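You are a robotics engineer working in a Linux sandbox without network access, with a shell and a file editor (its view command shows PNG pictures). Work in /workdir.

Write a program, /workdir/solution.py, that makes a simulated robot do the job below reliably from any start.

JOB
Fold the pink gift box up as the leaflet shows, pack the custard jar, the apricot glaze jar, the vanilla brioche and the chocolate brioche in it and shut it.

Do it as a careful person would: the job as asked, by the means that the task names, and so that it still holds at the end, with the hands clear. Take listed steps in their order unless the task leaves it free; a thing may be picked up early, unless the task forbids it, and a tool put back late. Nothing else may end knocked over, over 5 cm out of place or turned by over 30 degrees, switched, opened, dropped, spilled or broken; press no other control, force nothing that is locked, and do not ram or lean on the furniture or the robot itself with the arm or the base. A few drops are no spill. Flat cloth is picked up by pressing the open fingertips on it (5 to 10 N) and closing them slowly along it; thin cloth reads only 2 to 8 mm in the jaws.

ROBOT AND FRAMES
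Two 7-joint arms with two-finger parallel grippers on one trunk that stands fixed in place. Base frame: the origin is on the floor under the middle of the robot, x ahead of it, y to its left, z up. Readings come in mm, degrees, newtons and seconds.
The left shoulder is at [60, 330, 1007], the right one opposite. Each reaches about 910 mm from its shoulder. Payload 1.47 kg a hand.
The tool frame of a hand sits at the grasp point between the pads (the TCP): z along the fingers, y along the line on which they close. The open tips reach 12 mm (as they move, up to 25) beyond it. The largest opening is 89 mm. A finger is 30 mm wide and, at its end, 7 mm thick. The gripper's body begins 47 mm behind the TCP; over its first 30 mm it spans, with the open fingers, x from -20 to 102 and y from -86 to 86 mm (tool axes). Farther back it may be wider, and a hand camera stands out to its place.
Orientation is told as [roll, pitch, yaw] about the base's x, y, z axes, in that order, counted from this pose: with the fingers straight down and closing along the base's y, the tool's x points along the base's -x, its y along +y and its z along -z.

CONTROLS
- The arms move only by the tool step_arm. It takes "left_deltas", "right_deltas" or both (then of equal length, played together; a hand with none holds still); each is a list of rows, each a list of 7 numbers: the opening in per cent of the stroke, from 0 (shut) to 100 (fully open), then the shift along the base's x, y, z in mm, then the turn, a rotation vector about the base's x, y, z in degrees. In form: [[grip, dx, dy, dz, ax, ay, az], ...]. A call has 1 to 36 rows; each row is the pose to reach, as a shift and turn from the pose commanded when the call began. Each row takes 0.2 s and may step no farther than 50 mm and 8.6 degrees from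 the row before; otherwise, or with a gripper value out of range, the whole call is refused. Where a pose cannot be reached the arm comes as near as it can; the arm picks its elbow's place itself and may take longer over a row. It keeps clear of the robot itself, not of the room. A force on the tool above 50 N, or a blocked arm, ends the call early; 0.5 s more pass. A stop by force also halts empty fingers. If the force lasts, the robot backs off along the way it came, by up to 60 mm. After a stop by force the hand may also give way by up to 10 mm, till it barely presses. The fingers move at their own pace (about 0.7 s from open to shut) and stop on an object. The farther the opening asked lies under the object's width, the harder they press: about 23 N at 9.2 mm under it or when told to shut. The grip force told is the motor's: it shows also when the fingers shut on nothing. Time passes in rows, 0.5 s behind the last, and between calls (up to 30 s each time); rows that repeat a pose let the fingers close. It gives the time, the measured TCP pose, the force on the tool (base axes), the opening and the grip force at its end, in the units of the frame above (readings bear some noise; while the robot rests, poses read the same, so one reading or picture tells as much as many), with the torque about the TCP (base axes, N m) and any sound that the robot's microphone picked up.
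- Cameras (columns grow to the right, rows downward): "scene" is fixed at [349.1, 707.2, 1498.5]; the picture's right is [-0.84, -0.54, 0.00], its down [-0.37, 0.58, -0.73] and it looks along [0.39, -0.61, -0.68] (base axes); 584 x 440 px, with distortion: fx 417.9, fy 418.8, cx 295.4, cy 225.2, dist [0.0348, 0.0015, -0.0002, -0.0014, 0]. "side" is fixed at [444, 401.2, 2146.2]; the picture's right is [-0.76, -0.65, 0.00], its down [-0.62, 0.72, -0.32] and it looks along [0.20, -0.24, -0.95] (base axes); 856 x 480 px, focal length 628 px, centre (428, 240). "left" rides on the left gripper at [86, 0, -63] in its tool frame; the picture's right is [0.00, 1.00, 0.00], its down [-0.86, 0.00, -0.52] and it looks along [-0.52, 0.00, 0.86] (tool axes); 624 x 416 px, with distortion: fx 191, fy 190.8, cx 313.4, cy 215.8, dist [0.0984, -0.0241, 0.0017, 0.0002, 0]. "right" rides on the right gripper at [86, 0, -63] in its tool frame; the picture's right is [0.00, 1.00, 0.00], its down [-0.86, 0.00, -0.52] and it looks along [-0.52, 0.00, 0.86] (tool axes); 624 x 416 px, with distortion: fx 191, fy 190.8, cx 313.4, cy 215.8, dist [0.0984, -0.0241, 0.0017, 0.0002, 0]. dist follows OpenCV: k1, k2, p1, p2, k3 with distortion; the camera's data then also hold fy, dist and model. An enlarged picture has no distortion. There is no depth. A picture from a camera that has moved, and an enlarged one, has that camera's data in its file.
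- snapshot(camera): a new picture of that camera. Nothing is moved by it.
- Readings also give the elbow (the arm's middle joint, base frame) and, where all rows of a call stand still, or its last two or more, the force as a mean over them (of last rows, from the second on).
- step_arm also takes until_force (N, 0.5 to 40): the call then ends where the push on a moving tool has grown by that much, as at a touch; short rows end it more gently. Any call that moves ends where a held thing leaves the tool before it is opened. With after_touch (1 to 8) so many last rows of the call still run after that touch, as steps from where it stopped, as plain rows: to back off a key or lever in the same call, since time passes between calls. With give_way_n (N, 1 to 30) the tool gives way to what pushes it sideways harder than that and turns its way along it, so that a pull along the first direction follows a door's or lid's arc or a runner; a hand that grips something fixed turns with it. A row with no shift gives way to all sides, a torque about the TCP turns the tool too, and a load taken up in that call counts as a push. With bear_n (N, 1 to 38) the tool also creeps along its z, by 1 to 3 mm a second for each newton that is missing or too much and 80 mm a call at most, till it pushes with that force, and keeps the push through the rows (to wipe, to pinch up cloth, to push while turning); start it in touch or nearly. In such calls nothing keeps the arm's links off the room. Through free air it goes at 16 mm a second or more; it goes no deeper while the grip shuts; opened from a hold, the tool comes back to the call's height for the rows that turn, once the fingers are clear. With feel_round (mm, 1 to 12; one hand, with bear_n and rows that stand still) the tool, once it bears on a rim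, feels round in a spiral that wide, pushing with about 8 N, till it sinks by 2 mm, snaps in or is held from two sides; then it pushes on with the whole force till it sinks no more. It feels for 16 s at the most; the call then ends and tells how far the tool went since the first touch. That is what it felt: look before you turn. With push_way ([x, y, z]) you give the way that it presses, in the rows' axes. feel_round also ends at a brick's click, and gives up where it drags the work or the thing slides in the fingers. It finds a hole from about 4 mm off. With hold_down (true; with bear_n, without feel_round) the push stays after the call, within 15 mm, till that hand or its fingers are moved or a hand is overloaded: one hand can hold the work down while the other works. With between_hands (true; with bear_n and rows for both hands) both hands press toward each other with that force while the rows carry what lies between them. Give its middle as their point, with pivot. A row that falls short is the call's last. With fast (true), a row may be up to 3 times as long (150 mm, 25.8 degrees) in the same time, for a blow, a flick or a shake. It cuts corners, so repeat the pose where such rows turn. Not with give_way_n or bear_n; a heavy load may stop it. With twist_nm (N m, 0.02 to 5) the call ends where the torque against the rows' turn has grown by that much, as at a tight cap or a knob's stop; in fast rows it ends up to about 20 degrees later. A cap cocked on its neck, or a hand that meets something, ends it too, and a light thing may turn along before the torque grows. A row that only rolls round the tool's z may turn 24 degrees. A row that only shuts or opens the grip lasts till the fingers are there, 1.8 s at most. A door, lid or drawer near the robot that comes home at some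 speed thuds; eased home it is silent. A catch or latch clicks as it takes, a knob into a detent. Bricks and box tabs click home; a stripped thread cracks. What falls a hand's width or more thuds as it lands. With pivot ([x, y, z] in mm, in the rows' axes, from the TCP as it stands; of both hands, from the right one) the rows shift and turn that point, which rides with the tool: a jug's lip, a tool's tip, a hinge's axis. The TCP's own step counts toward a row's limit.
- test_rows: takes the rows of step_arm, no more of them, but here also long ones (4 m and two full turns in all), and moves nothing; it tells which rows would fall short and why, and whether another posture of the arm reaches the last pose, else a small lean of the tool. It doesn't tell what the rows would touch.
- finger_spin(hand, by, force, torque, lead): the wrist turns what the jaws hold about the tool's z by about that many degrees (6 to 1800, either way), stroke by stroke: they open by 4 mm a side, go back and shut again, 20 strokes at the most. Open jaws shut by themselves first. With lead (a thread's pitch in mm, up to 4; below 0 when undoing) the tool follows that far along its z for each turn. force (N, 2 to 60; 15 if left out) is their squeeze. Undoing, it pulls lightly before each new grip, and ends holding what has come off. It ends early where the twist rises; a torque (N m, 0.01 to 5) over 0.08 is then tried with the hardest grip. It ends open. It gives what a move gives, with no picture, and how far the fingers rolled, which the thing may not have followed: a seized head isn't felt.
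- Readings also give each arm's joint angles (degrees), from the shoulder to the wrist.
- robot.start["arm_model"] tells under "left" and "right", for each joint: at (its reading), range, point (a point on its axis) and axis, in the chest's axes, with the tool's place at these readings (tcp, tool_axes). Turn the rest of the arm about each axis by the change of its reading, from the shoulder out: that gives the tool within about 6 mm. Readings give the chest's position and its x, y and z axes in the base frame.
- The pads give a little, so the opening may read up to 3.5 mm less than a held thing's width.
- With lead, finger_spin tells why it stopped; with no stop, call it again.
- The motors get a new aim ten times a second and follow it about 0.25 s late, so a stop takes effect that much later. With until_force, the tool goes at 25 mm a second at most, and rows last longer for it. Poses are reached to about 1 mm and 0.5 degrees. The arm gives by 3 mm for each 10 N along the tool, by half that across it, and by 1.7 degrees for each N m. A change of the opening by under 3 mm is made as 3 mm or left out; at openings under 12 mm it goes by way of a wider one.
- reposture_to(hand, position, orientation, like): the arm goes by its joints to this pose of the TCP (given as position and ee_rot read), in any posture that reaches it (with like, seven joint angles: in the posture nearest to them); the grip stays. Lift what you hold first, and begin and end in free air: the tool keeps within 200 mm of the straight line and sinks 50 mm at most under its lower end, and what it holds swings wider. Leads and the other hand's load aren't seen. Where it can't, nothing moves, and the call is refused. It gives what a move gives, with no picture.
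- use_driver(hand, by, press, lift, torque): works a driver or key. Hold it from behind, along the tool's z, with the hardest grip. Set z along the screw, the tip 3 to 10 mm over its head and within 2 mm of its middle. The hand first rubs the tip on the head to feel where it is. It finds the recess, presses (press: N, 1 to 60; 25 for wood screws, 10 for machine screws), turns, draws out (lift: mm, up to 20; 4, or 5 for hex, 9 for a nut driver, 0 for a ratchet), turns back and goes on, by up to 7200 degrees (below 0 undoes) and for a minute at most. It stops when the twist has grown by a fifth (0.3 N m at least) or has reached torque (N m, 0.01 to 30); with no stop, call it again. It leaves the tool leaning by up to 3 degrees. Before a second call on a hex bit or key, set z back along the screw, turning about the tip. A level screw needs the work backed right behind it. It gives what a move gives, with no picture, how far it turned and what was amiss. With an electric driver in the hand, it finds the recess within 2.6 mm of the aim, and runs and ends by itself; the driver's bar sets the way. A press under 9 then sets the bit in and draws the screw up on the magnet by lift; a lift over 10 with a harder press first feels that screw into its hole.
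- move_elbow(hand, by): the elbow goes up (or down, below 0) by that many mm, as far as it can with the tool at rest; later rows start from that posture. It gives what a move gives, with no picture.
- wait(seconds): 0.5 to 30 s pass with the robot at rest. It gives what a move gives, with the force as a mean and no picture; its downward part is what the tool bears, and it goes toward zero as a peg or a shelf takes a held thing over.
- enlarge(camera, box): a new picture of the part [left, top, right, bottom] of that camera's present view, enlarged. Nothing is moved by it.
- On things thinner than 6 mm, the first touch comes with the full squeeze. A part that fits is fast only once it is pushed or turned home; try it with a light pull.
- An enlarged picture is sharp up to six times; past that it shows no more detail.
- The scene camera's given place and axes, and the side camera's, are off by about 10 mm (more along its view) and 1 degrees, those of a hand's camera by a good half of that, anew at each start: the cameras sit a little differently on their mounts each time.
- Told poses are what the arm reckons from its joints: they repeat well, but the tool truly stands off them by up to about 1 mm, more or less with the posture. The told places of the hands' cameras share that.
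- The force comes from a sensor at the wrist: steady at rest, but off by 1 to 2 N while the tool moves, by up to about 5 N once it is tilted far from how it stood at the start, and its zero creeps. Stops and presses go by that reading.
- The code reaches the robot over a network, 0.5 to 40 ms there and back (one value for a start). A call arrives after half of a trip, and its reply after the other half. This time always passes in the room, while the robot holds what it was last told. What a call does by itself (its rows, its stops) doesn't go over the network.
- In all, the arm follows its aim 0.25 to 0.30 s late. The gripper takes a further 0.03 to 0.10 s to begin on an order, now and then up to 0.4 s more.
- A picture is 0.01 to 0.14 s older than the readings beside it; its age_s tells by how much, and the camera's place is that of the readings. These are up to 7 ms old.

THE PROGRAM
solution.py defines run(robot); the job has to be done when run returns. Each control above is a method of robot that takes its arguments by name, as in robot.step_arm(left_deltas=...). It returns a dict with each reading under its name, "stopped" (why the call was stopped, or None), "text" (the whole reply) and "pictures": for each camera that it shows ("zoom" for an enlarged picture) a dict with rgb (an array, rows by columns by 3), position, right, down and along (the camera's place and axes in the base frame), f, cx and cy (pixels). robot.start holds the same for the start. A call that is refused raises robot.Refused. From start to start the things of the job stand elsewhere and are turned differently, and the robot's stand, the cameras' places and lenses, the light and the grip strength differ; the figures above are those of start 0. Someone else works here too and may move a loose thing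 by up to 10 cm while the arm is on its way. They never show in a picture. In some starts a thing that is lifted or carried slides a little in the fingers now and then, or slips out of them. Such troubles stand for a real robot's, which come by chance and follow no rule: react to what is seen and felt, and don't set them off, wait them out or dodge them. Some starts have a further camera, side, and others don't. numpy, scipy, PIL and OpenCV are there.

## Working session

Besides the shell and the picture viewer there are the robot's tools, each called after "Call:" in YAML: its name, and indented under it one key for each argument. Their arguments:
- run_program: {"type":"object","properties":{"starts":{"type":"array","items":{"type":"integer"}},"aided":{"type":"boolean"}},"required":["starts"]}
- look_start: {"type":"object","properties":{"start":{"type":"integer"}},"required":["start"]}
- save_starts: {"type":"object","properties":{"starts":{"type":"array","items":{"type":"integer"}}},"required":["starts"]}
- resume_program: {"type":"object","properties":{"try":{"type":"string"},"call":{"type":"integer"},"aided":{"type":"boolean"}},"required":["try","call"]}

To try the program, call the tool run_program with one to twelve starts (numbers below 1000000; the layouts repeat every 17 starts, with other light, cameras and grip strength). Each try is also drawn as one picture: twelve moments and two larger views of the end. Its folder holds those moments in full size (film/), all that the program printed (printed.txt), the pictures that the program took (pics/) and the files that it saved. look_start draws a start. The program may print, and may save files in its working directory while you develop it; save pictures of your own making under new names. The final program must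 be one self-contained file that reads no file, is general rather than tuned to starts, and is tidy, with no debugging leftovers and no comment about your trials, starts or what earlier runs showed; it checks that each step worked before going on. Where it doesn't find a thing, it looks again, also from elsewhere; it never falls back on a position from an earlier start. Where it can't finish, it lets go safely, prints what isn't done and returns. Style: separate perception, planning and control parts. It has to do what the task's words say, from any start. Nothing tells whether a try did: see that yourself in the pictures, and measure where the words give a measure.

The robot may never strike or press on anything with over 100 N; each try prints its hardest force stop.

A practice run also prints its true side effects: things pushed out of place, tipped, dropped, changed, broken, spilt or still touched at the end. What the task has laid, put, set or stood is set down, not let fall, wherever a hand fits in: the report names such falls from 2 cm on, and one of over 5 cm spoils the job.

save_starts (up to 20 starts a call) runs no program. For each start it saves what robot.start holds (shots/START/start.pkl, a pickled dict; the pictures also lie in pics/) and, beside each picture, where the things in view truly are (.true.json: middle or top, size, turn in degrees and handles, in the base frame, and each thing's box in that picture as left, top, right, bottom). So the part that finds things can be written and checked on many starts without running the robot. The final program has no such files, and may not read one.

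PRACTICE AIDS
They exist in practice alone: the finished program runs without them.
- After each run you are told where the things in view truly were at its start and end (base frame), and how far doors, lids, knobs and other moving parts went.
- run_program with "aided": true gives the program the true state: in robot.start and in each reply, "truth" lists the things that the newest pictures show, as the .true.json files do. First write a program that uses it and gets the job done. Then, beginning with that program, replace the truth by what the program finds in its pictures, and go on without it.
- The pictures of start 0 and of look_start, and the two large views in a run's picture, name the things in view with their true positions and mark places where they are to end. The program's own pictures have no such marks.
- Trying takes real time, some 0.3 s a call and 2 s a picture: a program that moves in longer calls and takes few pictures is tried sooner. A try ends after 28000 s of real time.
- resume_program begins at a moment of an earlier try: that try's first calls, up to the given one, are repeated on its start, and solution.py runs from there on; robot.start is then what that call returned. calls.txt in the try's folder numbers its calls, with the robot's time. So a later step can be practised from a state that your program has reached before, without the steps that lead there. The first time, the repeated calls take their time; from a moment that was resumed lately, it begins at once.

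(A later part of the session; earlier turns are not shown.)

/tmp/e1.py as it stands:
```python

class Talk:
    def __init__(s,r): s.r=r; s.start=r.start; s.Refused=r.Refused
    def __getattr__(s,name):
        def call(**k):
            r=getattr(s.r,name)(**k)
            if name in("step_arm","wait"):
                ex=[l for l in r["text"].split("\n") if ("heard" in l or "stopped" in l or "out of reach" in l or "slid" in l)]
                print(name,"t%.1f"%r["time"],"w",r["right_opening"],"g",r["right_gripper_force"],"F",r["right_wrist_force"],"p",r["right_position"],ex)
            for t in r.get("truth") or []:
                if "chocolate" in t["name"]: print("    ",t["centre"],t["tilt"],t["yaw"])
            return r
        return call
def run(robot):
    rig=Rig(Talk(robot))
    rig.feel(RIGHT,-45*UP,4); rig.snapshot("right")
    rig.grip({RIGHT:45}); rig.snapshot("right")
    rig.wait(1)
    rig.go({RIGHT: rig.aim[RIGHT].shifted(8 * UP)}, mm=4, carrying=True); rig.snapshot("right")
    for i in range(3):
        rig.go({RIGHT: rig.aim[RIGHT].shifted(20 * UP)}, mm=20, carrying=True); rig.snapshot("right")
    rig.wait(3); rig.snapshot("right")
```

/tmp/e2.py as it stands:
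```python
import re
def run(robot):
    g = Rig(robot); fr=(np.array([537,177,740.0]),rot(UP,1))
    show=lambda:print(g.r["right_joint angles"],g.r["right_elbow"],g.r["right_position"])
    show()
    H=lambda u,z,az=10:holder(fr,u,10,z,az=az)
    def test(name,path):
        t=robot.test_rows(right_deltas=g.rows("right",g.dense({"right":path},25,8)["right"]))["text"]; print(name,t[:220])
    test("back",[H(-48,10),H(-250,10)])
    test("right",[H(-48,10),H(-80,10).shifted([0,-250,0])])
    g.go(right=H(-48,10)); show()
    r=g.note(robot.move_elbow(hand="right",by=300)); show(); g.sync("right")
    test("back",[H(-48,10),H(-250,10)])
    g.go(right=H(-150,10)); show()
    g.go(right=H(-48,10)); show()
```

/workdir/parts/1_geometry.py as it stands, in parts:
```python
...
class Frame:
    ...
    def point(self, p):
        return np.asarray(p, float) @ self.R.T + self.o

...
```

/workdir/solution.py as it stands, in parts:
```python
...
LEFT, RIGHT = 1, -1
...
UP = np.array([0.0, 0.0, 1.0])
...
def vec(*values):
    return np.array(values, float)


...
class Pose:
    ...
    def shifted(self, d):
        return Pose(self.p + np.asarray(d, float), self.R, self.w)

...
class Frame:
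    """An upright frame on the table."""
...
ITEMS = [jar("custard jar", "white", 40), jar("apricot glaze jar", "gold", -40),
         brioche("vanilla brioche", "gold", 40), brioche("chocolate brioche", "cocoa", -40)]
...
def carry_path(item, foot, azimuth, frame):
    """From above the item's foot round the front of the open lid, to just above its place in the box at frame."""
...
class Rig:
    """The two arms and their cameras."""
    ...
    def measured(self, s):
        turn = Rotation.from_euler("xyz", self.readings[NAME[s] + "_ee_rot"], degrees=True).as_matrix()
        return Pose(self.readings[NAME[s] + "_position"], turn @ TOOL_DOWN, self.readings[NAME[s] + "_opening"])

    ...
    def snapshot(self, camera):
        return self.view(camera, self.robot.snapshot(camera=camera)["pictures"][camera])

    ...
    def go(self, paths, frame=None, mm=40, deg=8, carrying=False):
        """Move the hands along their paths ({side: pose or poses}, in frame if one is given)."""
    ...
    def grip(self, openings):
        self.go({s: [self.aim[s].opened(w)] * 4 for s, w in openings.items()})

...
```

Call:
resume_program:
  try: "088_start103"
  call: 346
  aided: true

```text
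start 103: the program ran to its end; ended at 731 s after 15 calls; force stops 0; side effects: gb chocolate is still touched; picture: runs/090_start103/film.png
truly, at the start (base frame, mm): pink gift box middle [588.0, 241.0, 741.0], turned -142.0 degrees; custard jar middle [520.0, -201.0, 774.0], turned -140.0 degrees; pink gift box inside top [591.0, 238.0, 743.0], turned -142.0 degrees; apricot glaze jar middle [647.0, -213.0, 774.0], turned -140.0 degrees; vanilla brioche middle [589.0, -144.0, 774.0], turned 40.0 degrees; chocolate brioche middle [577.0, -271.0, 774.0], turned 40.0 degrees; pink gift box right front ear middle [427.0, 240.0, 741.0], turned to -0.0 degrees (shut 90.0, open 0.0); pink gift box right outer wall middle [478.0, 156.0, 741.0], turned to 0.0 degrees (shut 90.0, open 0.0); pink gift box right wall top middle [447.0, 132.0, 741.0], turned to 0.0 degrees (shut 90.0, open 0.0); pink gift box front wall middle [528.0, 319.0, 741.0], turned to 0.0 degrees (shut 90.0, open 0.0); pink gift box right inner wall middle [417.0, 109.0, 741.0], turned to 0.0 degrees (shut 90.0, open 0.0); pink gift box right back ear middle [546.0, 84.0, 741.0], turned to 0.0 degrees (shut 90.0, open 0.0); pink gift box back wall middle [649.0, 162.0, 741.0], turned to -0.0 degrees (shut 90.0, open 0.0); pink gift box left front ear middle [631.0, 397.0, 741.0], turned to -0.0 degrees (shut 90.0, open 0.0); pink gift box left outer wall middle [699.0, 325.0, 741.0], turned to 0.0 degrees (shut 90.0, open 0.0); pink gift box right lid wing middle [615.0, 11.0, 741.0], turned to 0.0 degrees (shut 90.0, open 0.0)
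truly, at the end (base frame, mm): pink gift box middle [528.0, 169.0, 741.0], turned -92.0 degrees; custard jar middle [561.0, 208.0, 765.0], turned -168.0 degrees; pink gift box inside top [532.0, 168.0, 743.0], turned -92.0 degrees; apricot glaze jar middle [559.0, 130.0, 765.0], turned -143.0 degrees; vanilla brioche middle [510.0, 209.0, 765.0], turned 19.0 degrees; chocolate brioche middle [579.0, -270.0, 842.0], turned 41.0 degrees; small serving board middle [583.0, -207.0, 746.0], turned -140.0 degrees; pink gift box right lid wing middle [600.0, 47.0, 875.0], turned to 0.0 degrees (shut 90.0, open 0.0); pink gift box right wall top middle [525.0, 68.0, 812.0], turned to 93.8 degrees (shut 90.0, open 0.0); pink gift box right back ear middle [561.0, 67.0, 776.0], turned to 89.6 degrees (shut 90.0, open 0.0); pink gift box right outer wall middle [525.0, 65.0, 777.0], turned to 89.6 degrees (shut 90.0, open 0.0); pink gift box right inner wall middle [525.0, 72.0, 777.0], turned to 85.6 degrees (shut 90.0, open 0.0); pink gift box right front ear middle [490.0, 70.0, 776.0], turned to 89.6 degrees (shut 90.0, open 0.0); pink gift box left lid wing middle [610.0, 284.0, 874.0], turned to -5.1 degrees (shut 90.0, open 0.0); pink gift box left wall top middle [532.0, 269.0, 812.0], turned to 94.6 degrees (shut 90.0, open 0.0); pink gift box left front ear middle [497.0, 270.0, 776.0], turned to 89.6 degrees (shut 90.0, open 0.0)
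truly, parts that move: pink gift box right front ear turns from 90 (shut) to 0 (open) degrees: -0 at the start, -0.3 to 141.7 on the way, 89.6 at the end; pink gift box right outer wall turns from 90 (shut) to 0 (open) degrees: 0 at the start, 0 to 90.4 on the way, 89.6 at the end; pink gift box right wall top turns from 90 (shut) to 0 (open) degrees: 0 at the start, 0 to 99.1 on the way, 93.8 at the end; pink gift box front wall turns from 90 (shut) to 0 (open) degrees: 0 at the start, -4.5 to 134.3 on the way, 90.1 at the end; pink gift box right inner wall turns from 90 (shut) to 0 (open) degrees: 0 at the start, 0 to 100.6 on the way, 85.6 at the end; pink gift box right back ear turns from 90 (shut) to 0 (open) degrees: 0 at the start, -1.1 to 141.3 on the way, 89.6 at the end; pink gift box back wall turns from 90 (shut) to 0 (open) degrees: -0 at the start, -0.9 to 138.2 on the way, 89.3 at the end; pink gift box left front ear turns from 90 (shut) to 0 (open) degrees: -0 at the start, -0.3 to 138 on the way, 89.6 at the end
step_arm t718.7 w 76.0 g 0.2 F [0.8, -0.2, 0.6] p [572.0, -269.8, 790.4] []
     [577.0, -271.0, 774.0] 0 40.0
     [577.0, -271.0, 774.0] 0 40.0
step_arm t721.0 w 47.6 g 0.0 F [0.5, -0.1, 0.7] p [571.2, -270.2, 790.1] []
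     [578.0, -270.0, 774.0] 0 41.0
     [578.0, -270.0, 774.0] 0 41.0
wait t722.5 w 48.7 g 9.5 F [0.6, -0.2, 0.8] p [572.2, -270.3, 790.5] []
     [579.0, -270.0, 774.0] 0 41.0
step_arm t724.2 w 46.4 g 3.5 F [0.5, 0.0, 0.3] p [571.7, -269.9, 798.1] []
     [579.0, -269.0, 781.0] 0 41.0
     [579.0, -269.0, 781.0] 0 41.0
step_arm t725.0 w 46.4 g 3.7 F [0.8, 0.1, 0.1] p [571.5, -270.5, 818.0] []
     [578.0, -270.0, 801.0] 0 40.0
     [578.0, -270.0, 801.0] 0 40.0
step_arm t726.6 w 46.4 g 2.9 F [0.7, 0.1, 0.2] p [572.7, -271.1, 838.1] []
     [579.0, -270.0, 822.0] 0 41.0
     [579.0, -270.0, 822.0] 0 41.0
step_arm t727.4 w 46.4 g 3.6 F [0.8, -0.1, 0.2] p [572.4, -270.7, 857.9] []
     [579.0, -270.0, 841.0] 0 41.0
     [579.0, -270.0, 841.0] 0 41.0
wait t731.0 w 46.4 g 3.2 F [0.9, 0.1, 0.2] p [572.6, -270.7, 858.3] []
     [579.0, -270.0, 842.0] 0 41.0
     [579.0, -270.0, 842.0] 0 41.0
```

```bash
cd /workdir && python3 - <<'E'
s=open('/tmp/e1.py').read()
s=s[:s.index('def run')].replace('"chocolate"','"vanilla"').replace('"p",r["right_position"],ex)','"p",r["right_position"],np.round(r["right_joint angles"]),ex)')+'''
def run(robot):
    rig=Rig(Talk(robot)); item=ITEMS[2]; item.squeeze=42.5
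    m=rig.measured(RIGHT); az=np.degrees(np.arctan2(m.R[1,2],m.R[0,2]))
    rig.grip({RIGHT:item.squeeze})
    rig.go({RIGHT: rig.aim[RIGHT].shifted(8 * UP)}, mm=4, carrying=True)
    try: rig.go({RIGHT: carry_path(item,vec(602,-52,752),az,Frame(531,234,740,0))}, mm=28, carrying=True)
    except Trouble as t: print(t, rig.readings["text"])
    rig.snapshot("right")
'''
open('/tmp/e2.py','w').write(s)
E
cat parts/[1-7]_*.py /tmp/e2.py > solution.py; grep -h -i "slip\|left the tool" runs/08[0-7]*/printed.txt | cut -c1-200 | sort | uniq -c | sort -rn | head
```

```text
      1 Trouble in packing the custard jar: a thing slipped
      1    #285 step stopped in row 3 (right hand): the held thing left the tool; 
      1    #227 step stopped in row 36 (right hand): the held thing left the tool; 
```

Call:
resume_program:
  try: "088_start105"
  call: 312
  aided: true

```text
start 105: the program ran to its end; ended at 666 s after 4 calls; force stops 0; side effects: none; picture: runs/091_start105/film.png
truly, at the start (base frame, mm): pink gift box middle [534.0, 247.0, 741.0], turned -75.0 degrees; custard jar middle [516.0, -77.0, 774.0], turned -164.0 degrees; pink gift box inside top [537.0, 248.0, 743.0], turned -75.0 degrees; apricot glaze jar middle [627.0, -139.0, 774.0], turned -164.0 degrees; vanilla brioche middle [602.0, -52.0, 774.0], turned 16.0 degrees; chocolate brioche middle [541.0, -164.0, 774.0], turned 16.0 degrees; pink gift box front wall middle [437.0, 222.0, 741.0], turned to 0.0 degrees (shut 90.0, open 0.0); pink gift box right front ear middle [471.0, 98.0, 741.0], turned to -0.0 degrees (shut 90.0, open 0.0); small serving board middle [571.0, -108.0, 746.0], turned -164.0 degrees; pink gift box right outer wall middle [569.0, 113.0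, 741.0], turned to 0.0 degrees (shut 90.0, open 0.0); pink gift box left front ear middle [406.0, 347.0, 741.0], turned to -0.0 degrees (shut 90.0, open 0.0); pink gift box right wall top middle [579.0, 75.0, 741.0], turned to 0.0 degrees (shut 90.0, open 0.0); pink gift box right inner wall middle [588.0, 38.0, 741.0], turned to 0.0 degrees (shut 90.0, open 0.0); pink gift box left outer wall middle [498.0, 382.0, 741.0], turned to 0.0 degrees (shut 90.0, open 0.0); pink gift box back wall middle [630.0, 272.0, 741.0], turned to -0.0 degrees (shut 90.0, open 0.0); pink gift box right back ear middle [661.0, 148.0, 741.0], turned to 0.0 degrees (shut 90.0, open 0.0)
truly, at the end (base frame, mm): pink gift box middle [531.0, 234.0, 741.0], turned -90.0 degrees; custard jar middle [565.0, 273.0, 765.0], turned 167.0 degrees; pink gift box inside top [535.0, 234.0, 743.0], turned -90.0 degrees; apricot glaze jar middle [563.0, 194.0, 765.0], turned 176.0 degrees; vanilla brioche middle [601.0, 89.0, 764.0], turned -45.0 degrees; chocolate brioche middle [541.0, -164.0, 774.0], turned 16.0 degrees; pink gift box right lid wing middle [605.0, 115.0, 875.0], turned to 0.0 degrees (shut 90.0, open 0.0); pink gift box right wall top middle [530.0, 134.0, 812.0], turned to 93.3 degrees (shut 90.0, open 0.0); pink gift box right outer wall middle [530.0, 131.0, 777.0], turned to 89.6 degrees (shut 90.0, open 0.0); small serving board middle [571.0, -108.0, 746.0], turned -164.0 degrees; pink gift box right inner wall middle [530.0, 138.0, 777.0], turned to 86.1 degrees (shut 90.0, open 0.0); pink gift box right front ear middle [495.0, 134.0, 776.0], turned to 89.6 degrees (shut 90.0, open 0.0); pink gift box right back ear middle [566.0, 134.0, 776.0], turned to 89.6 degrees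 (shut 90.0, open 0.0); pink gift box lid middle [605.0, 234.0, 874.0], turned to -7.9 degrees (shut 90.0, open 0.0); pink gift box front wall middle [467.0, 234.0, 777.0], turned to 90.4 degrees (shut 90.0, open 0.0); pink gift box back wall middle [595.0, 234.0, 777.0], turned to 89.3 degrees (shut 90.0, open 0.0)
truly, parts that move: pink gift box front wall turns from 90 (shut) to 0 (open) degrees: 0 at the start, -4.6 to 134.9 on the way, 90.4 at the end; pink gift box right front ear turns from 90 (shut) to 0 (open) degrees: -0 at the start, -1.1 to 139.9 on the way, 89.6 at the end; pink gift box right outer wall turns from 90 (shut) to 0 (open) degrees: 0 at the start, 0 to 90.4 on the way, 89.6 at the end; pink gift box left front ear turns from 90 (shut) to 0 (open) degrees: -0 at the start, -1.1 to 138.5 on the way, 89.6 at the end; pink gift box right wall top turns from 90 (shut) to 0 (open) degrees: 0 at the start, 0 to 99.3 on the way, 93.3 at the end; pink gift box right inner wall turns from 90 (shut) to 0 (open) degrees: 0 at the start, 0 to 100.5 on the way, 86.1 at the end; pink gift box left outer wall turns from 90 (shut) to 0 (open) degrees: 0 at the start, 0 to 90.4 on the way, 89.6 at the end; pink gift box back wall turns from 90 (shut) to 0 (open) degrees: -0 at the start, -0.9 to 137 on the way, 89.3 at the end
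step_arm t663.2 w 44.8 g 5.5 F [-0.4, -0.5, 2.5] p [596.5, -55.8, 791.8] [ 32.  29.  -4. 120.  12.   6.  -9.] []
     [603.0, -52.0, 774.0] 0 16.0
step_arm t664.1 w 44.8 g 4.9 F [0.3, -0.1, -0.5] p [596.3, -55.7, 799.2] [ 32.  28.  -4. 120.  11.   7.  -9.] []
     [603.0, -52.0, 781.0] 0 16.0
step_arm t666.2 w 42.0 g 0.0 F [0.1, -0.1, 0.4] p [525.2, -3.2, 864.8] [ 67.  18. -30. 124. -12.  20.  42.] ['stopped in row 7 (right hand): the held thing left the tool; the commanded pose is now the measured one']
     [600.0, 89.0, 765.0] 72 -52.0
a thing slipped time: 666.2
left_position: [391.8, 500.7, 1081.8]
left_ee_rot: [0.2, 0.0, 180.0]
left_wrist_force: [0.5, -0.6, -0.5]
left_ft_torque: [0.08, 0.08, 0.0]
left_opening: 0.0
left_gripper_force: 21.2
left_joint angles: [-2.5, -21.9, -20.0, 118.3, -7.3, 82.6, -20.2]
left_elbow: [-4.1, 345.2, 1297.1]
right_position: [525.2, -3.2, 864.8]
right_ee_rot: [0.0, 24.5, -173.0]
right_wrist_force: [0.1, -0.1, 0.4]
right_ft_torque: [0.01, 0.06, 0.01]
right_opening: 42.0
right_gripper_force: 0.0
right_joint angles: [66.8, 17.6, -30.4, 124.0, -11.7, 20.2, 42.5]
right_elbow: [136.2, -220.0, 1273.0]
right joints allow a turn about the tool's z of: [180.0, -240.0]
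chest position: [-0.0, -0.1, 1006.7]
chest axes: [[1.0, 0.0, 0.0], [0.0, 1.0, 0.0], [0.0, 0.0, 1.0]]
stopped in row 7 (right hand): the held thing left the tool; the commanded pose is now the measured one
     [601.0, 89.0, 764.0] 72 -45.0
```

```bash
cd /workdir && cat parts/1_geometry.py | sed -n 1,216p
```

```text
"""Fold the pink gift box, pack two jars and two brioches in it and shut it.

Parts: geometry and the model of the box, perception, planning, control, the steps of the job.
Lengths are in mm, angles in degrees, forces in N.  The box's own frame has its origin on the
table under the middle of the bottom panel, u toward the lid, v to the left and z up.
"""
import contextlib
import functools
import itertools
import re

import cv2
import numpy as np
from scipy.spatial.transform import Rotation

# ======================================================================================
# Geometry
# ======================================================================================

LEFT, RIGHT = 1, -1
SIDES = (LEFT, RIGHT)
NAME = {LEFT: "left", RIGHT: "right"}
UP = np.array([0.0, 0.0, 1.0])
TOOL_DOWN = np.diag([-1.0, 1.0, -1.0])


class Trouble(Exception):
    """A step did not come out as it should."""


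def cos(deg):
    return np.cos(np.radians(deg))


def sin(deg):
    return np.sin(np.radians(deg))


def vec(*values):
    return np.array(values, float)


def unit(v):
    v = np.asarray(v, float)
    return v / np.linalg.norm(v)


def wrap(deg):
    return (deg + 180.0) % 360.0 - 180.0


def rot(axis, deg):
    x, y, z = unit(axis)
    k = np.array([[0, -z, y], [z, 0, -x], [-y, x, 0]])
    return np.eye(3) + sin(deg) * k + (1 - cos(deg)) * k @ k


def from_rotvec(deg):
    return Rotation.from_rotvec(np.radians(deg)).as_matrix()


def to_rotvec(matrix):
    return np.degrees(Rotation.from_matrix(matrix).as_rotvec())


def axes(z, x):
    """The right-handed axes with this z, and an x as near as can be to the given one."""
    z, x = unit(z), np.asarray(x, float)
    x = unit(x - z * (x @ z))
    return np.column_stack([x, np.cross(z, x), z])


def lean(azimuth, deg):
    """The direction that points down and by deg toward the azimuth."""
    return vec(cos(azimuth) * sin(deg), sin(azimuth) * sin(deg), -cos(deg))


def sweep(first, last, step):
    return np.linspace(first, last, int(abs(last - first) / step) + 2)


def lookup(table, x):
    """The row of a table, interpolated at x in its first column."""
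    columns = np.array(table, float).T
    return [np.interp(x, columns[0], column) for column in columns[1:]]


def tip_length(opening):
    """How far the fingertips reach beyond the TCP."""
    return 55 * np.cos(np.arcsin((opening / 2 - 9) / 55)) - 29.9


class Pose:
    """Place, axes and opening of a hand."""

    def __init__(self, p, R, w):
        self.p, self.R, self.w = np.array(p, float), np.array(R, float), float(w)

    def shifted(self, d):
        return Pose(self.p + np.asarray(d, float), self.R, self.w)

    def opened(self, w):
        return Pose(self.p, self.R, w)

    def turned(self, axis, deg, about):
        turn = rot(axis, deg)
        return Pose(about + turn @ (self.p - about), turn @ self.R, self.w)

    def backed(self, distance):
        return self.shifted(-distance * self.R[:, 2])


class Frame:
    """An upright frame on the table."""

    def __init__(self, x, y, z, yaw):
        self.o, self.yaw, self.R = vec(x, y, z), yaw, rot(UP, yaw)

    def point(self, p):
        return np.asarray(p, float) @ self.R.T + self.o

    def local(self, p):
        return (np.asarray(p, float) - self.o) @ self.R

    def pose(self, q):
        return Pose(self.point(q.p), self.R @ q.R, q.w)

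    def local_pose(self, q):
        return Pose(self.local(q.p), self.R.T @ q.R, q.w)


# ======================================================================================
# The box: panels of the flat blank and how they hinge
# ======================================================================================

CARD = 3.0
MID = CARD / 2


def rectangle(u0, u1, v0, v1):
    return [(u0, v0), (u1, v0), (u1, v1), (u0, v1)]


def mirrored(outline, ku, kv):
    return [(ku * u, kv * v) for u, v in outline]


def blank_panels():
    """name: (parent, point on the hinge, direction away from it, outline), parents first."""
    ear = [(66, 100), (66, 154), (70, 158.5), (116, 158.5), (129.5, 134), (132, 100)]
    wing = [(136.5, 92), (138, 100), (143, 112), (152, 124), (168, 139), (189, 152.5), (229, 152.5), (251, 92)]
    tuck = [(258, 87), (300, 87), (311, 84), (319, 76), (322, 65)]
    inner = [(-60.5, 181.5), (60.5, 181.5), (58, 250), (-58, 250)]
    panels = {
        "bottom": (None, None, None, rectangle(-64, 64, -103, 103)),
        "front": ("bottom", (-64, 0), (-1, 0), rectangle(-134, -64, -100, 100)),
        "back": ("bottom", (64, 0), (1, 0), rectangle(64, 134, -100, 100)),
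        "lid": ("back", (134, 0), (1, 0), rectangle(134, 258, -92, 92)),
        "tuck": ("lid", (258, 0), (1, 0), tuck + mirrored(tuck[::-1], 1, -1)),
    }
    for s in SIDES:
        out = (0, s)
        panels["front ear", s] = ("front", (0, 100 * s), out, mirrored(ear, -1, s))
        panels["back ear", s] = ("back", (0, 100 * s), out, mirrored(ear, 1, s))
        panels["wing", s] = ("lid", (0, 92 * s), out, mirrored(wing, 1, s))
        panels["outer", s] = ("bottom", (0, 103 * s), out, mirrored(rectangle(-64.5, 64.5, 103, 174.5), 1, s))
        panels["top", s] = (("outer", s), (0, 174.5 * s), out, mirrored(rectangle(-61, 61, 174.5, 181.5), 1, s))
        panels["inner", s] = (("top", s), (0, 181.5 * s), out, mirrored(inner, 1, s))
    return panels


PANELS = blank_panels()


def panel_frames(folds):
    """Rotation and shift of each panel from the flat blank, for these fold angles."""
    frames = {}
    for name, (parent, hinge, away, _) in PANELS.items():
        if parent is None:
            frames[name] = (np.eye(3), np.zeros(3))
        elif not folds.get(name):
            frames[name] = frames[parent]
        else:
            turn, pivot = rot((away[1], -away[0], 0), folds[name]), vec(*hinge, MID)
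            R, t = frames[parent]
            frames[name] = (R @ turn, R @ (pivot - turn @ pivot) + t)
    return frames


class Box:
    """What is known of the box: its place ("x", "y", "z", "yaw") and each panel's fold angle."""

    def __init__(self, values):
        self.values = dict(values)

    def __getitem__(self, key):
        return self.values.get(key, 0.0)

    def but(self, changes):
        return Box({**self.values, **changes})

    def at(self, frame):
        return self.but({"x": frame.o[0], "y": frame.o[1], "yaw": frame.yaw})

    @property
    def frame(self):
        return Frame(self["x"], self["y"], self["z"], self["yaw"])

    def frames(self):
        """Rotation and shift of each panel from the flat blank into the base frame."""
        f = self.frame
        return {name: (f.R @ R, f.point(t)) for name, (R, t) in panel_frames(self.values).items()}

    def corners(self):
        return np.vstack([np.array([(u, v, MID) for u, v in PANELS[name][3]]) @ R.T + t
                          for name, (R, t) in self.frames().items()])
```

```bash
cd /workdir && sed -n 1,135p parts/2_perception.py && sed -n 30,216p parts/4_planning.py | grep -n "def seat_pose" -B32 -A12
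```

```text
# ======================================================================================
# Perception: pictures
# ======================================================================================

PINK = 0.055


def sample(image, pixels):
    """The image's values at these (column, row) places, of any shape."""
    flat = np.asarray(pixels, np.float32).reshape(-1, 2)
    padded = np.pad(flat, ((0, -len(flat) % 256), (0, 0))).reshape(-1, 256, 2)
    values = cv2.remap(image, padded, None, cv2.INTER_LINEAR, borderMode=cv2.BORDER_REPLICATE)
    return values.reshape(-1, *image.shape[2:])[:len(flat)].reshape(pixels.shape[:-1] + image.shape[2:])


class View:
    """One picture with its camera.  A mount is the camera's shift and turn off its told place."""

    def __init__(self, camera, picture, mount=np.zeros(6)):
        self.camera = camera
        self.rgb = np.asarray(picture["rgb"], np.float32)
        self.size = vec(self.rgb.shape[1], self.rgb.shape[0])
        self.told_p = np.array(picture["position"], float)
        self.told_R = axes(picture["along"], picture["right"])
        self.focal = vec(picture["f"], picture.get("fy") or picture["f"])
        self.centre = vec(picture["cx"], picture["cy"])
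        self.dist = np.array(picture.get("dist") if picture.get("dist") is not None else np.zeros(5), float)
        self.set_mount(mount)
        self.smooth = cv2.GaussianBlur(self.rgb, (0, 0), 0.8)
        self.light = self.smooth.sum(axis=2)
        magenta = self.smooth[..., 0] + self.smooth[..., 2] - 2 * self.smooth[..., 1]
        ratio = magenta / (self.light + 30)
        plain = ratio[(ratio < PINK) & (self.light > 150)]
        self.magenta = magenta - np.float32(np.median(plain) if plain.size else 0) * self.light
        self.pink = self.magenta / (self.light + 30)
        self.warmth = (self.smooth[..., 0] - self.smooth[..., 2]) / (self.light + 30)
        self.hidden = np.zeros(self.light.shape, np.float32)
        self.coarse = None
        if camera in NAME.values():
            self.hide_own_fingers()

    def set_mount(self, mount):
        self.p = self.told_p + self.told_R @ mount[:3]
        self.R = self.told_R @ from_rotvec(mount[3:])

    def depth(self, points):
        return (points - self.p) @ self.R[:, 2]

    def project(self, points):
        c = (np.asarray(points, float) - self.p) @ self.R
        n = c[..., :2] / np.maximum(c[..., 2:], 1.0)
        x, y, r2 = n[..., 0], n[..., 1], np.minimum((n ** 2).sum(axis=-1), 4.0)
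        k1, k2, p1, p2, k3 = self.dist
        tangential = np.stack([2 * p1 * x * y + p2 * (r2 + 2 * x * x), p1 * (r2 + 2 * y * y) + 2 * p2 * x * y], -1)
        return (n * (1 + r2 * (k1 + r2 * (k2 + r2 * k3)))[..., None] + tangential) * self.focal + self.centre

    def shows(self, points, margin=3):
        """Which points lie in the picture and are not hidden by the robot."""
        px = self.project(points)
        inside = (px > margin).all(axis=-1) & (px < self.size - 1 - margin).all(axis=-1)
        return inside & (self.depth(points) > 25) & (sample(self.hidden, np.clip(px, -9, 9999)) < 0.1)

    def hide_own_fingers(self):
        dark = cv2.morphologyEx((self.smooth.max(axis=2) < 62).astype(np.uint8), cv2.MORPH_OPEN, np.ones((5, 5)))
        dark[:int(0.55 * self.size[1])] = 0
        patches = cv2.connectedComponents(dark)[1]
        dark[~np.isin(patches, patches[int(0.9 * self.size[1]):])] = 0
        self.hidden[cv2.dilate(dark, np.ones((9, 9))) > 0] = 1
        self.hidden[int(0.93 * self.size[1]):] = 1

    def hide_balls(self, balls):
        """Leave out what lies behind these (x, y, z, radius) balls."""
        for ball in balls:
            away = np.linalg.norm(ball[:3] - self.p)
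            if away > ball[3] and self.depth(ball[:3]) > 0.25 * away:
                ring = axes(ball[:3] - self.p, self.R[:, 0] + 0.3 * self.R[:, 1])
                turn = np.arange(0, 360, 30)
                rim = ball[:3] + ball[3] * (np.outer(cos(turn), ring[:, 0]) + np.outer(sin(turn), ring[:, 1]))
                cv2.fillPoly(self.hidden, [np.clip(self.project(rim), -3000, 3000).astype(np.int32)], 1)

    def coarse_masks(self):
        """At half size: which pixels are not hidden, and which are pink."""
        if self.coarse is None:
            size = tuple(int(x * 0.5) for x in self.size)
            hidden, pink = (cv2.resize(x, size, interpolation=cv2.INTER_AREA) for x in (self.hidden, self.pink))
            self.coarse = (hidden < 0.1, (pink > PINK) & (cv2.resize(self.warmth, size) < 0.2))
        return self.coarse

    def from_above(self, image, xs, ys, z):
        """The image laid on a level plane, and which of its cells the picture shows."""
        grid = np.stack(np.broadcast_arrays(xs[:, None], ys[None, :], z), axis=-1).astype(float)
        return sample(image, np.clip(self.project(grid), -9, 9999)), self.shows(grid)


# ======================================================================================
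# Perception: the box, by its pink outline
# ======================================================================================

def outline_samples(step=7.0):
    """For each panel: points along its outline, their outward normals, and which lie on a hinge."""
    samples = {}
    for name, (_, hinge, away, outline) in PANELS.items():
        corners, points, normals = np.array(outline, float), [], []
        for a, b in zip(corners, np.roll(corners, -1, axis=0)):
            count = max(1, int(round(np.linalg.norm(b - a) / step)))
            normal = unit([b[1] - a[1], a[0] - b[0]])
            points += [a + (b - a) * (i + 0.5) / count for i in range(count)]
            normals += [normal * np.sign(normal @ (a - corners.mean(axis=0)))] * count
        points = np.array(points)
        hinges = [panel[1:3] for other, panel in PANELS.items() if panel[0] and name in (other, panel[0])]
        hinged = np.any([abs((points - h) @ d) < 0.1 for h, d in hinges], axis=0)
        samples[name] = (points, np.array(normals), hinged)
    return samples


SAMPLES = outline_samples()
SAMPLE_PANEL = np.concatenate([[i] * len(s[0]) for i, s in enumerate(SAMPLES.values())])
SAMPLE_AT, SAMPLE_OUT, SAMPLE_HINGED = (np.concatenate([s[k] for s in SAMPLES.values()]) for k in range(3))


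def outline_points(frames, eye):
    """The outline samples in the base frame, on the faces turned to the eye, and their directions."""
    R = np.array([f[0] for f in frames.values()])[SAMPLE_PANEL]
    t = np.array([f[1] for f in frames.values()])[SAMPLE_PANEL]
    middle = np.einsum("nij,nj->ni", R[:, :, :2], SAMPLE_AT) + MID * R[:, :, 2] + t
    out = np.einsum("nij,nj->ni", R[:, :, :2], SAMPLE_OUT)
    along = np.cross(R[:, :, 2], out)
    face = R[:, :, 2] * np.sign(((eye - middle) * R[:, :, 2]).sum(axis=1))[:, None]
    grazing = np.cross(along, eye - middle)
    grazing *= (np.sign((grazing * out).sum(axis=1)) / np.linalg.norm(grazing, axis=1))[:, None]
    return middle + MID * np.where(SAMPLE_HINGED[:, None], grazing, face), along, out


152-    across, R = vec(0, s * cos(tilt), -sin(tilt)), axes(-back, (1, 0, 0))
153-    spot = nearest_spot(FINGER_END @ np.array([R[:, 0], across, R[:, 2]]), -vec(0, s * normal[0], normal[1]))
154-    tip = vec(u, s * (103 + point[0]), point[1]) - spot * (0, 1, 1) + across * opening / 2
155-    return hand(tip, -back, (1, 0, 0), opening)
156-
157-
158-def flap_lift(s, angle):
159-    """The flap also bends at its upper creases, so the fingertips move toward its hinge as it rises."""
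160-    radius, tilt, forward = lookup([(38, 118, 53, 15), (55, 104, 58, 25), (75, 94, 62, 35), (90, 94, 62, 35)], angle)
161-    normal = vec(sin(angle), -cos(angle))
162-    return flap_pose(s, radius * vec(cos(angle), sin(angle)) + MID * normal + (0, MID), normal, tilt, 0, forward)
163-
164-
165-# angle of the inner wall, tilt and opening of the hand, radius of the inner fingertip and its lift
166-FLAP_ROLL = [(0, 62, 0, 45, 0), (15, 62, 35, 45, 0), (30, 60, 58, 45, 0), (60, 42, 60, 45, 0), (90, 20, 55, 45, 0),
167-             (120, 0, 50, 47, 0), (145, -12, 43, 49, 0), (160, -12, 32.5, 51, 0), (170, -12, 25, 51, 3),
168-             (180, -12, 17, 51, 6)]
169-
170-
171-def flap_roll(s, angle):
172-    """One finger rolls the inner wall over the ears while the other keeps the outer wall upright."""
173-    tilt, opening, radius, lift = lookup(FLAP_ROLL, angle)
174-    normal = vec(cos(angle), sin(angle))
175-    point = vec(-7 * sin(angle / 2) - radius * sin(angle), 73 + 7 * cos(angle / 2) + radius * cos(angle) + lift)
176-    return flap_pose(s, point + MID * normal, normal, tilt, opening, np.interp(angle, [110, 160], [35, 28]))
177-
178-
179-def flap_rock(s, angle):
180-    """The jaws shut on the rolled wall.  Rocked outward they lift its tabs over the bottom, inward into the slots."""
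181-    return flap_roll(s, 180).opened(0).turned((s, 0, 0), angle, vec(0, 104.5 * s, 73)).shifted(-angle / 2 * UP)
182-
183-
184:def seat_pose(s, z):
185-    return against((0, 97.5 * s, z), -UP, lean(0, 35), (1, 0, 0))
186-
187-
```

```bash
cd /workdir && python3 - <<'E'
from PIL import Image
import json,glob
fs=[('088_start105/pics/379_right.png',(260,170,380,290)),('088_start103/pics/414_right.png',(290,240,355,305)),('088_start110/pics/376_right.png',(260,195,370,305)),('088_start103/pics/414_right.png',(130,60,280,180))]
for r in ('088_start110','088_start105'):
    print([f.split('/')[-1] for f in sorted(glob.glob(f'runs/{r}/pics/[23]*right.png'))])
m=Image.new('RGB',(1600,400))
for i,(f,b) in enumerate(fs):
    m.paste(Image.open('runs/'+f).convert('RGB').crop(b).resize((400,400),Image.BICUBIC).point(lambda v:int(255*(v/255)**0.8)),(400*i,0))
m.save('view/s.png')
print(open('runs/088_start105/pics/379_right.json').read()[:600])
E
```

```text
['202_right.png', '218_right.png', '237_right.png', '261_right.png', '298_right.png', '303_right.png', '307_right.png', '320_right.png', '323_right.png', '326_right.png', '330_right.png', '343_right.png', '346_right.png', '349_right.png', '353_right.png', '365_right.png', '368_right.png', '372_right.png', '376_right.png', '385_right.png', '388_right.png', '392_right.png', '394_right.png', '396_right.png', '398_right.png']
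['212_right.png', '232_right.png', '256_right.png', '299_right.png', '303_right.png', '307_right.png', '320_right.png', '323_right.png', '326_right.png', '330_right.png', '343_right.png', '346_right.png', '349_right.png', '353_right.png', '364_right.png', '367_right.png', '370_right.png', '372_right.png', '375_right.png', '379_right.png', '384_right.png', '387_right.png', '390_right.png', '392_right.png', '394_right.png', '398_right.png']
{"position": [571.9, -24.0, 945.5], "right": [0.5118, -0.859, 0.0003], "down": [-0.8545, -0.509, 0.1039], "along": [-0.0892, -0.0535, -0.9946], "f": 191.0, "cx": 313.4, "cy": 215.8, "fy": 190.8, "dist": [0.0984, -0.0241, 0.0017, 0.0002, 0], "model": "radial", "age_s": 0.071}
```

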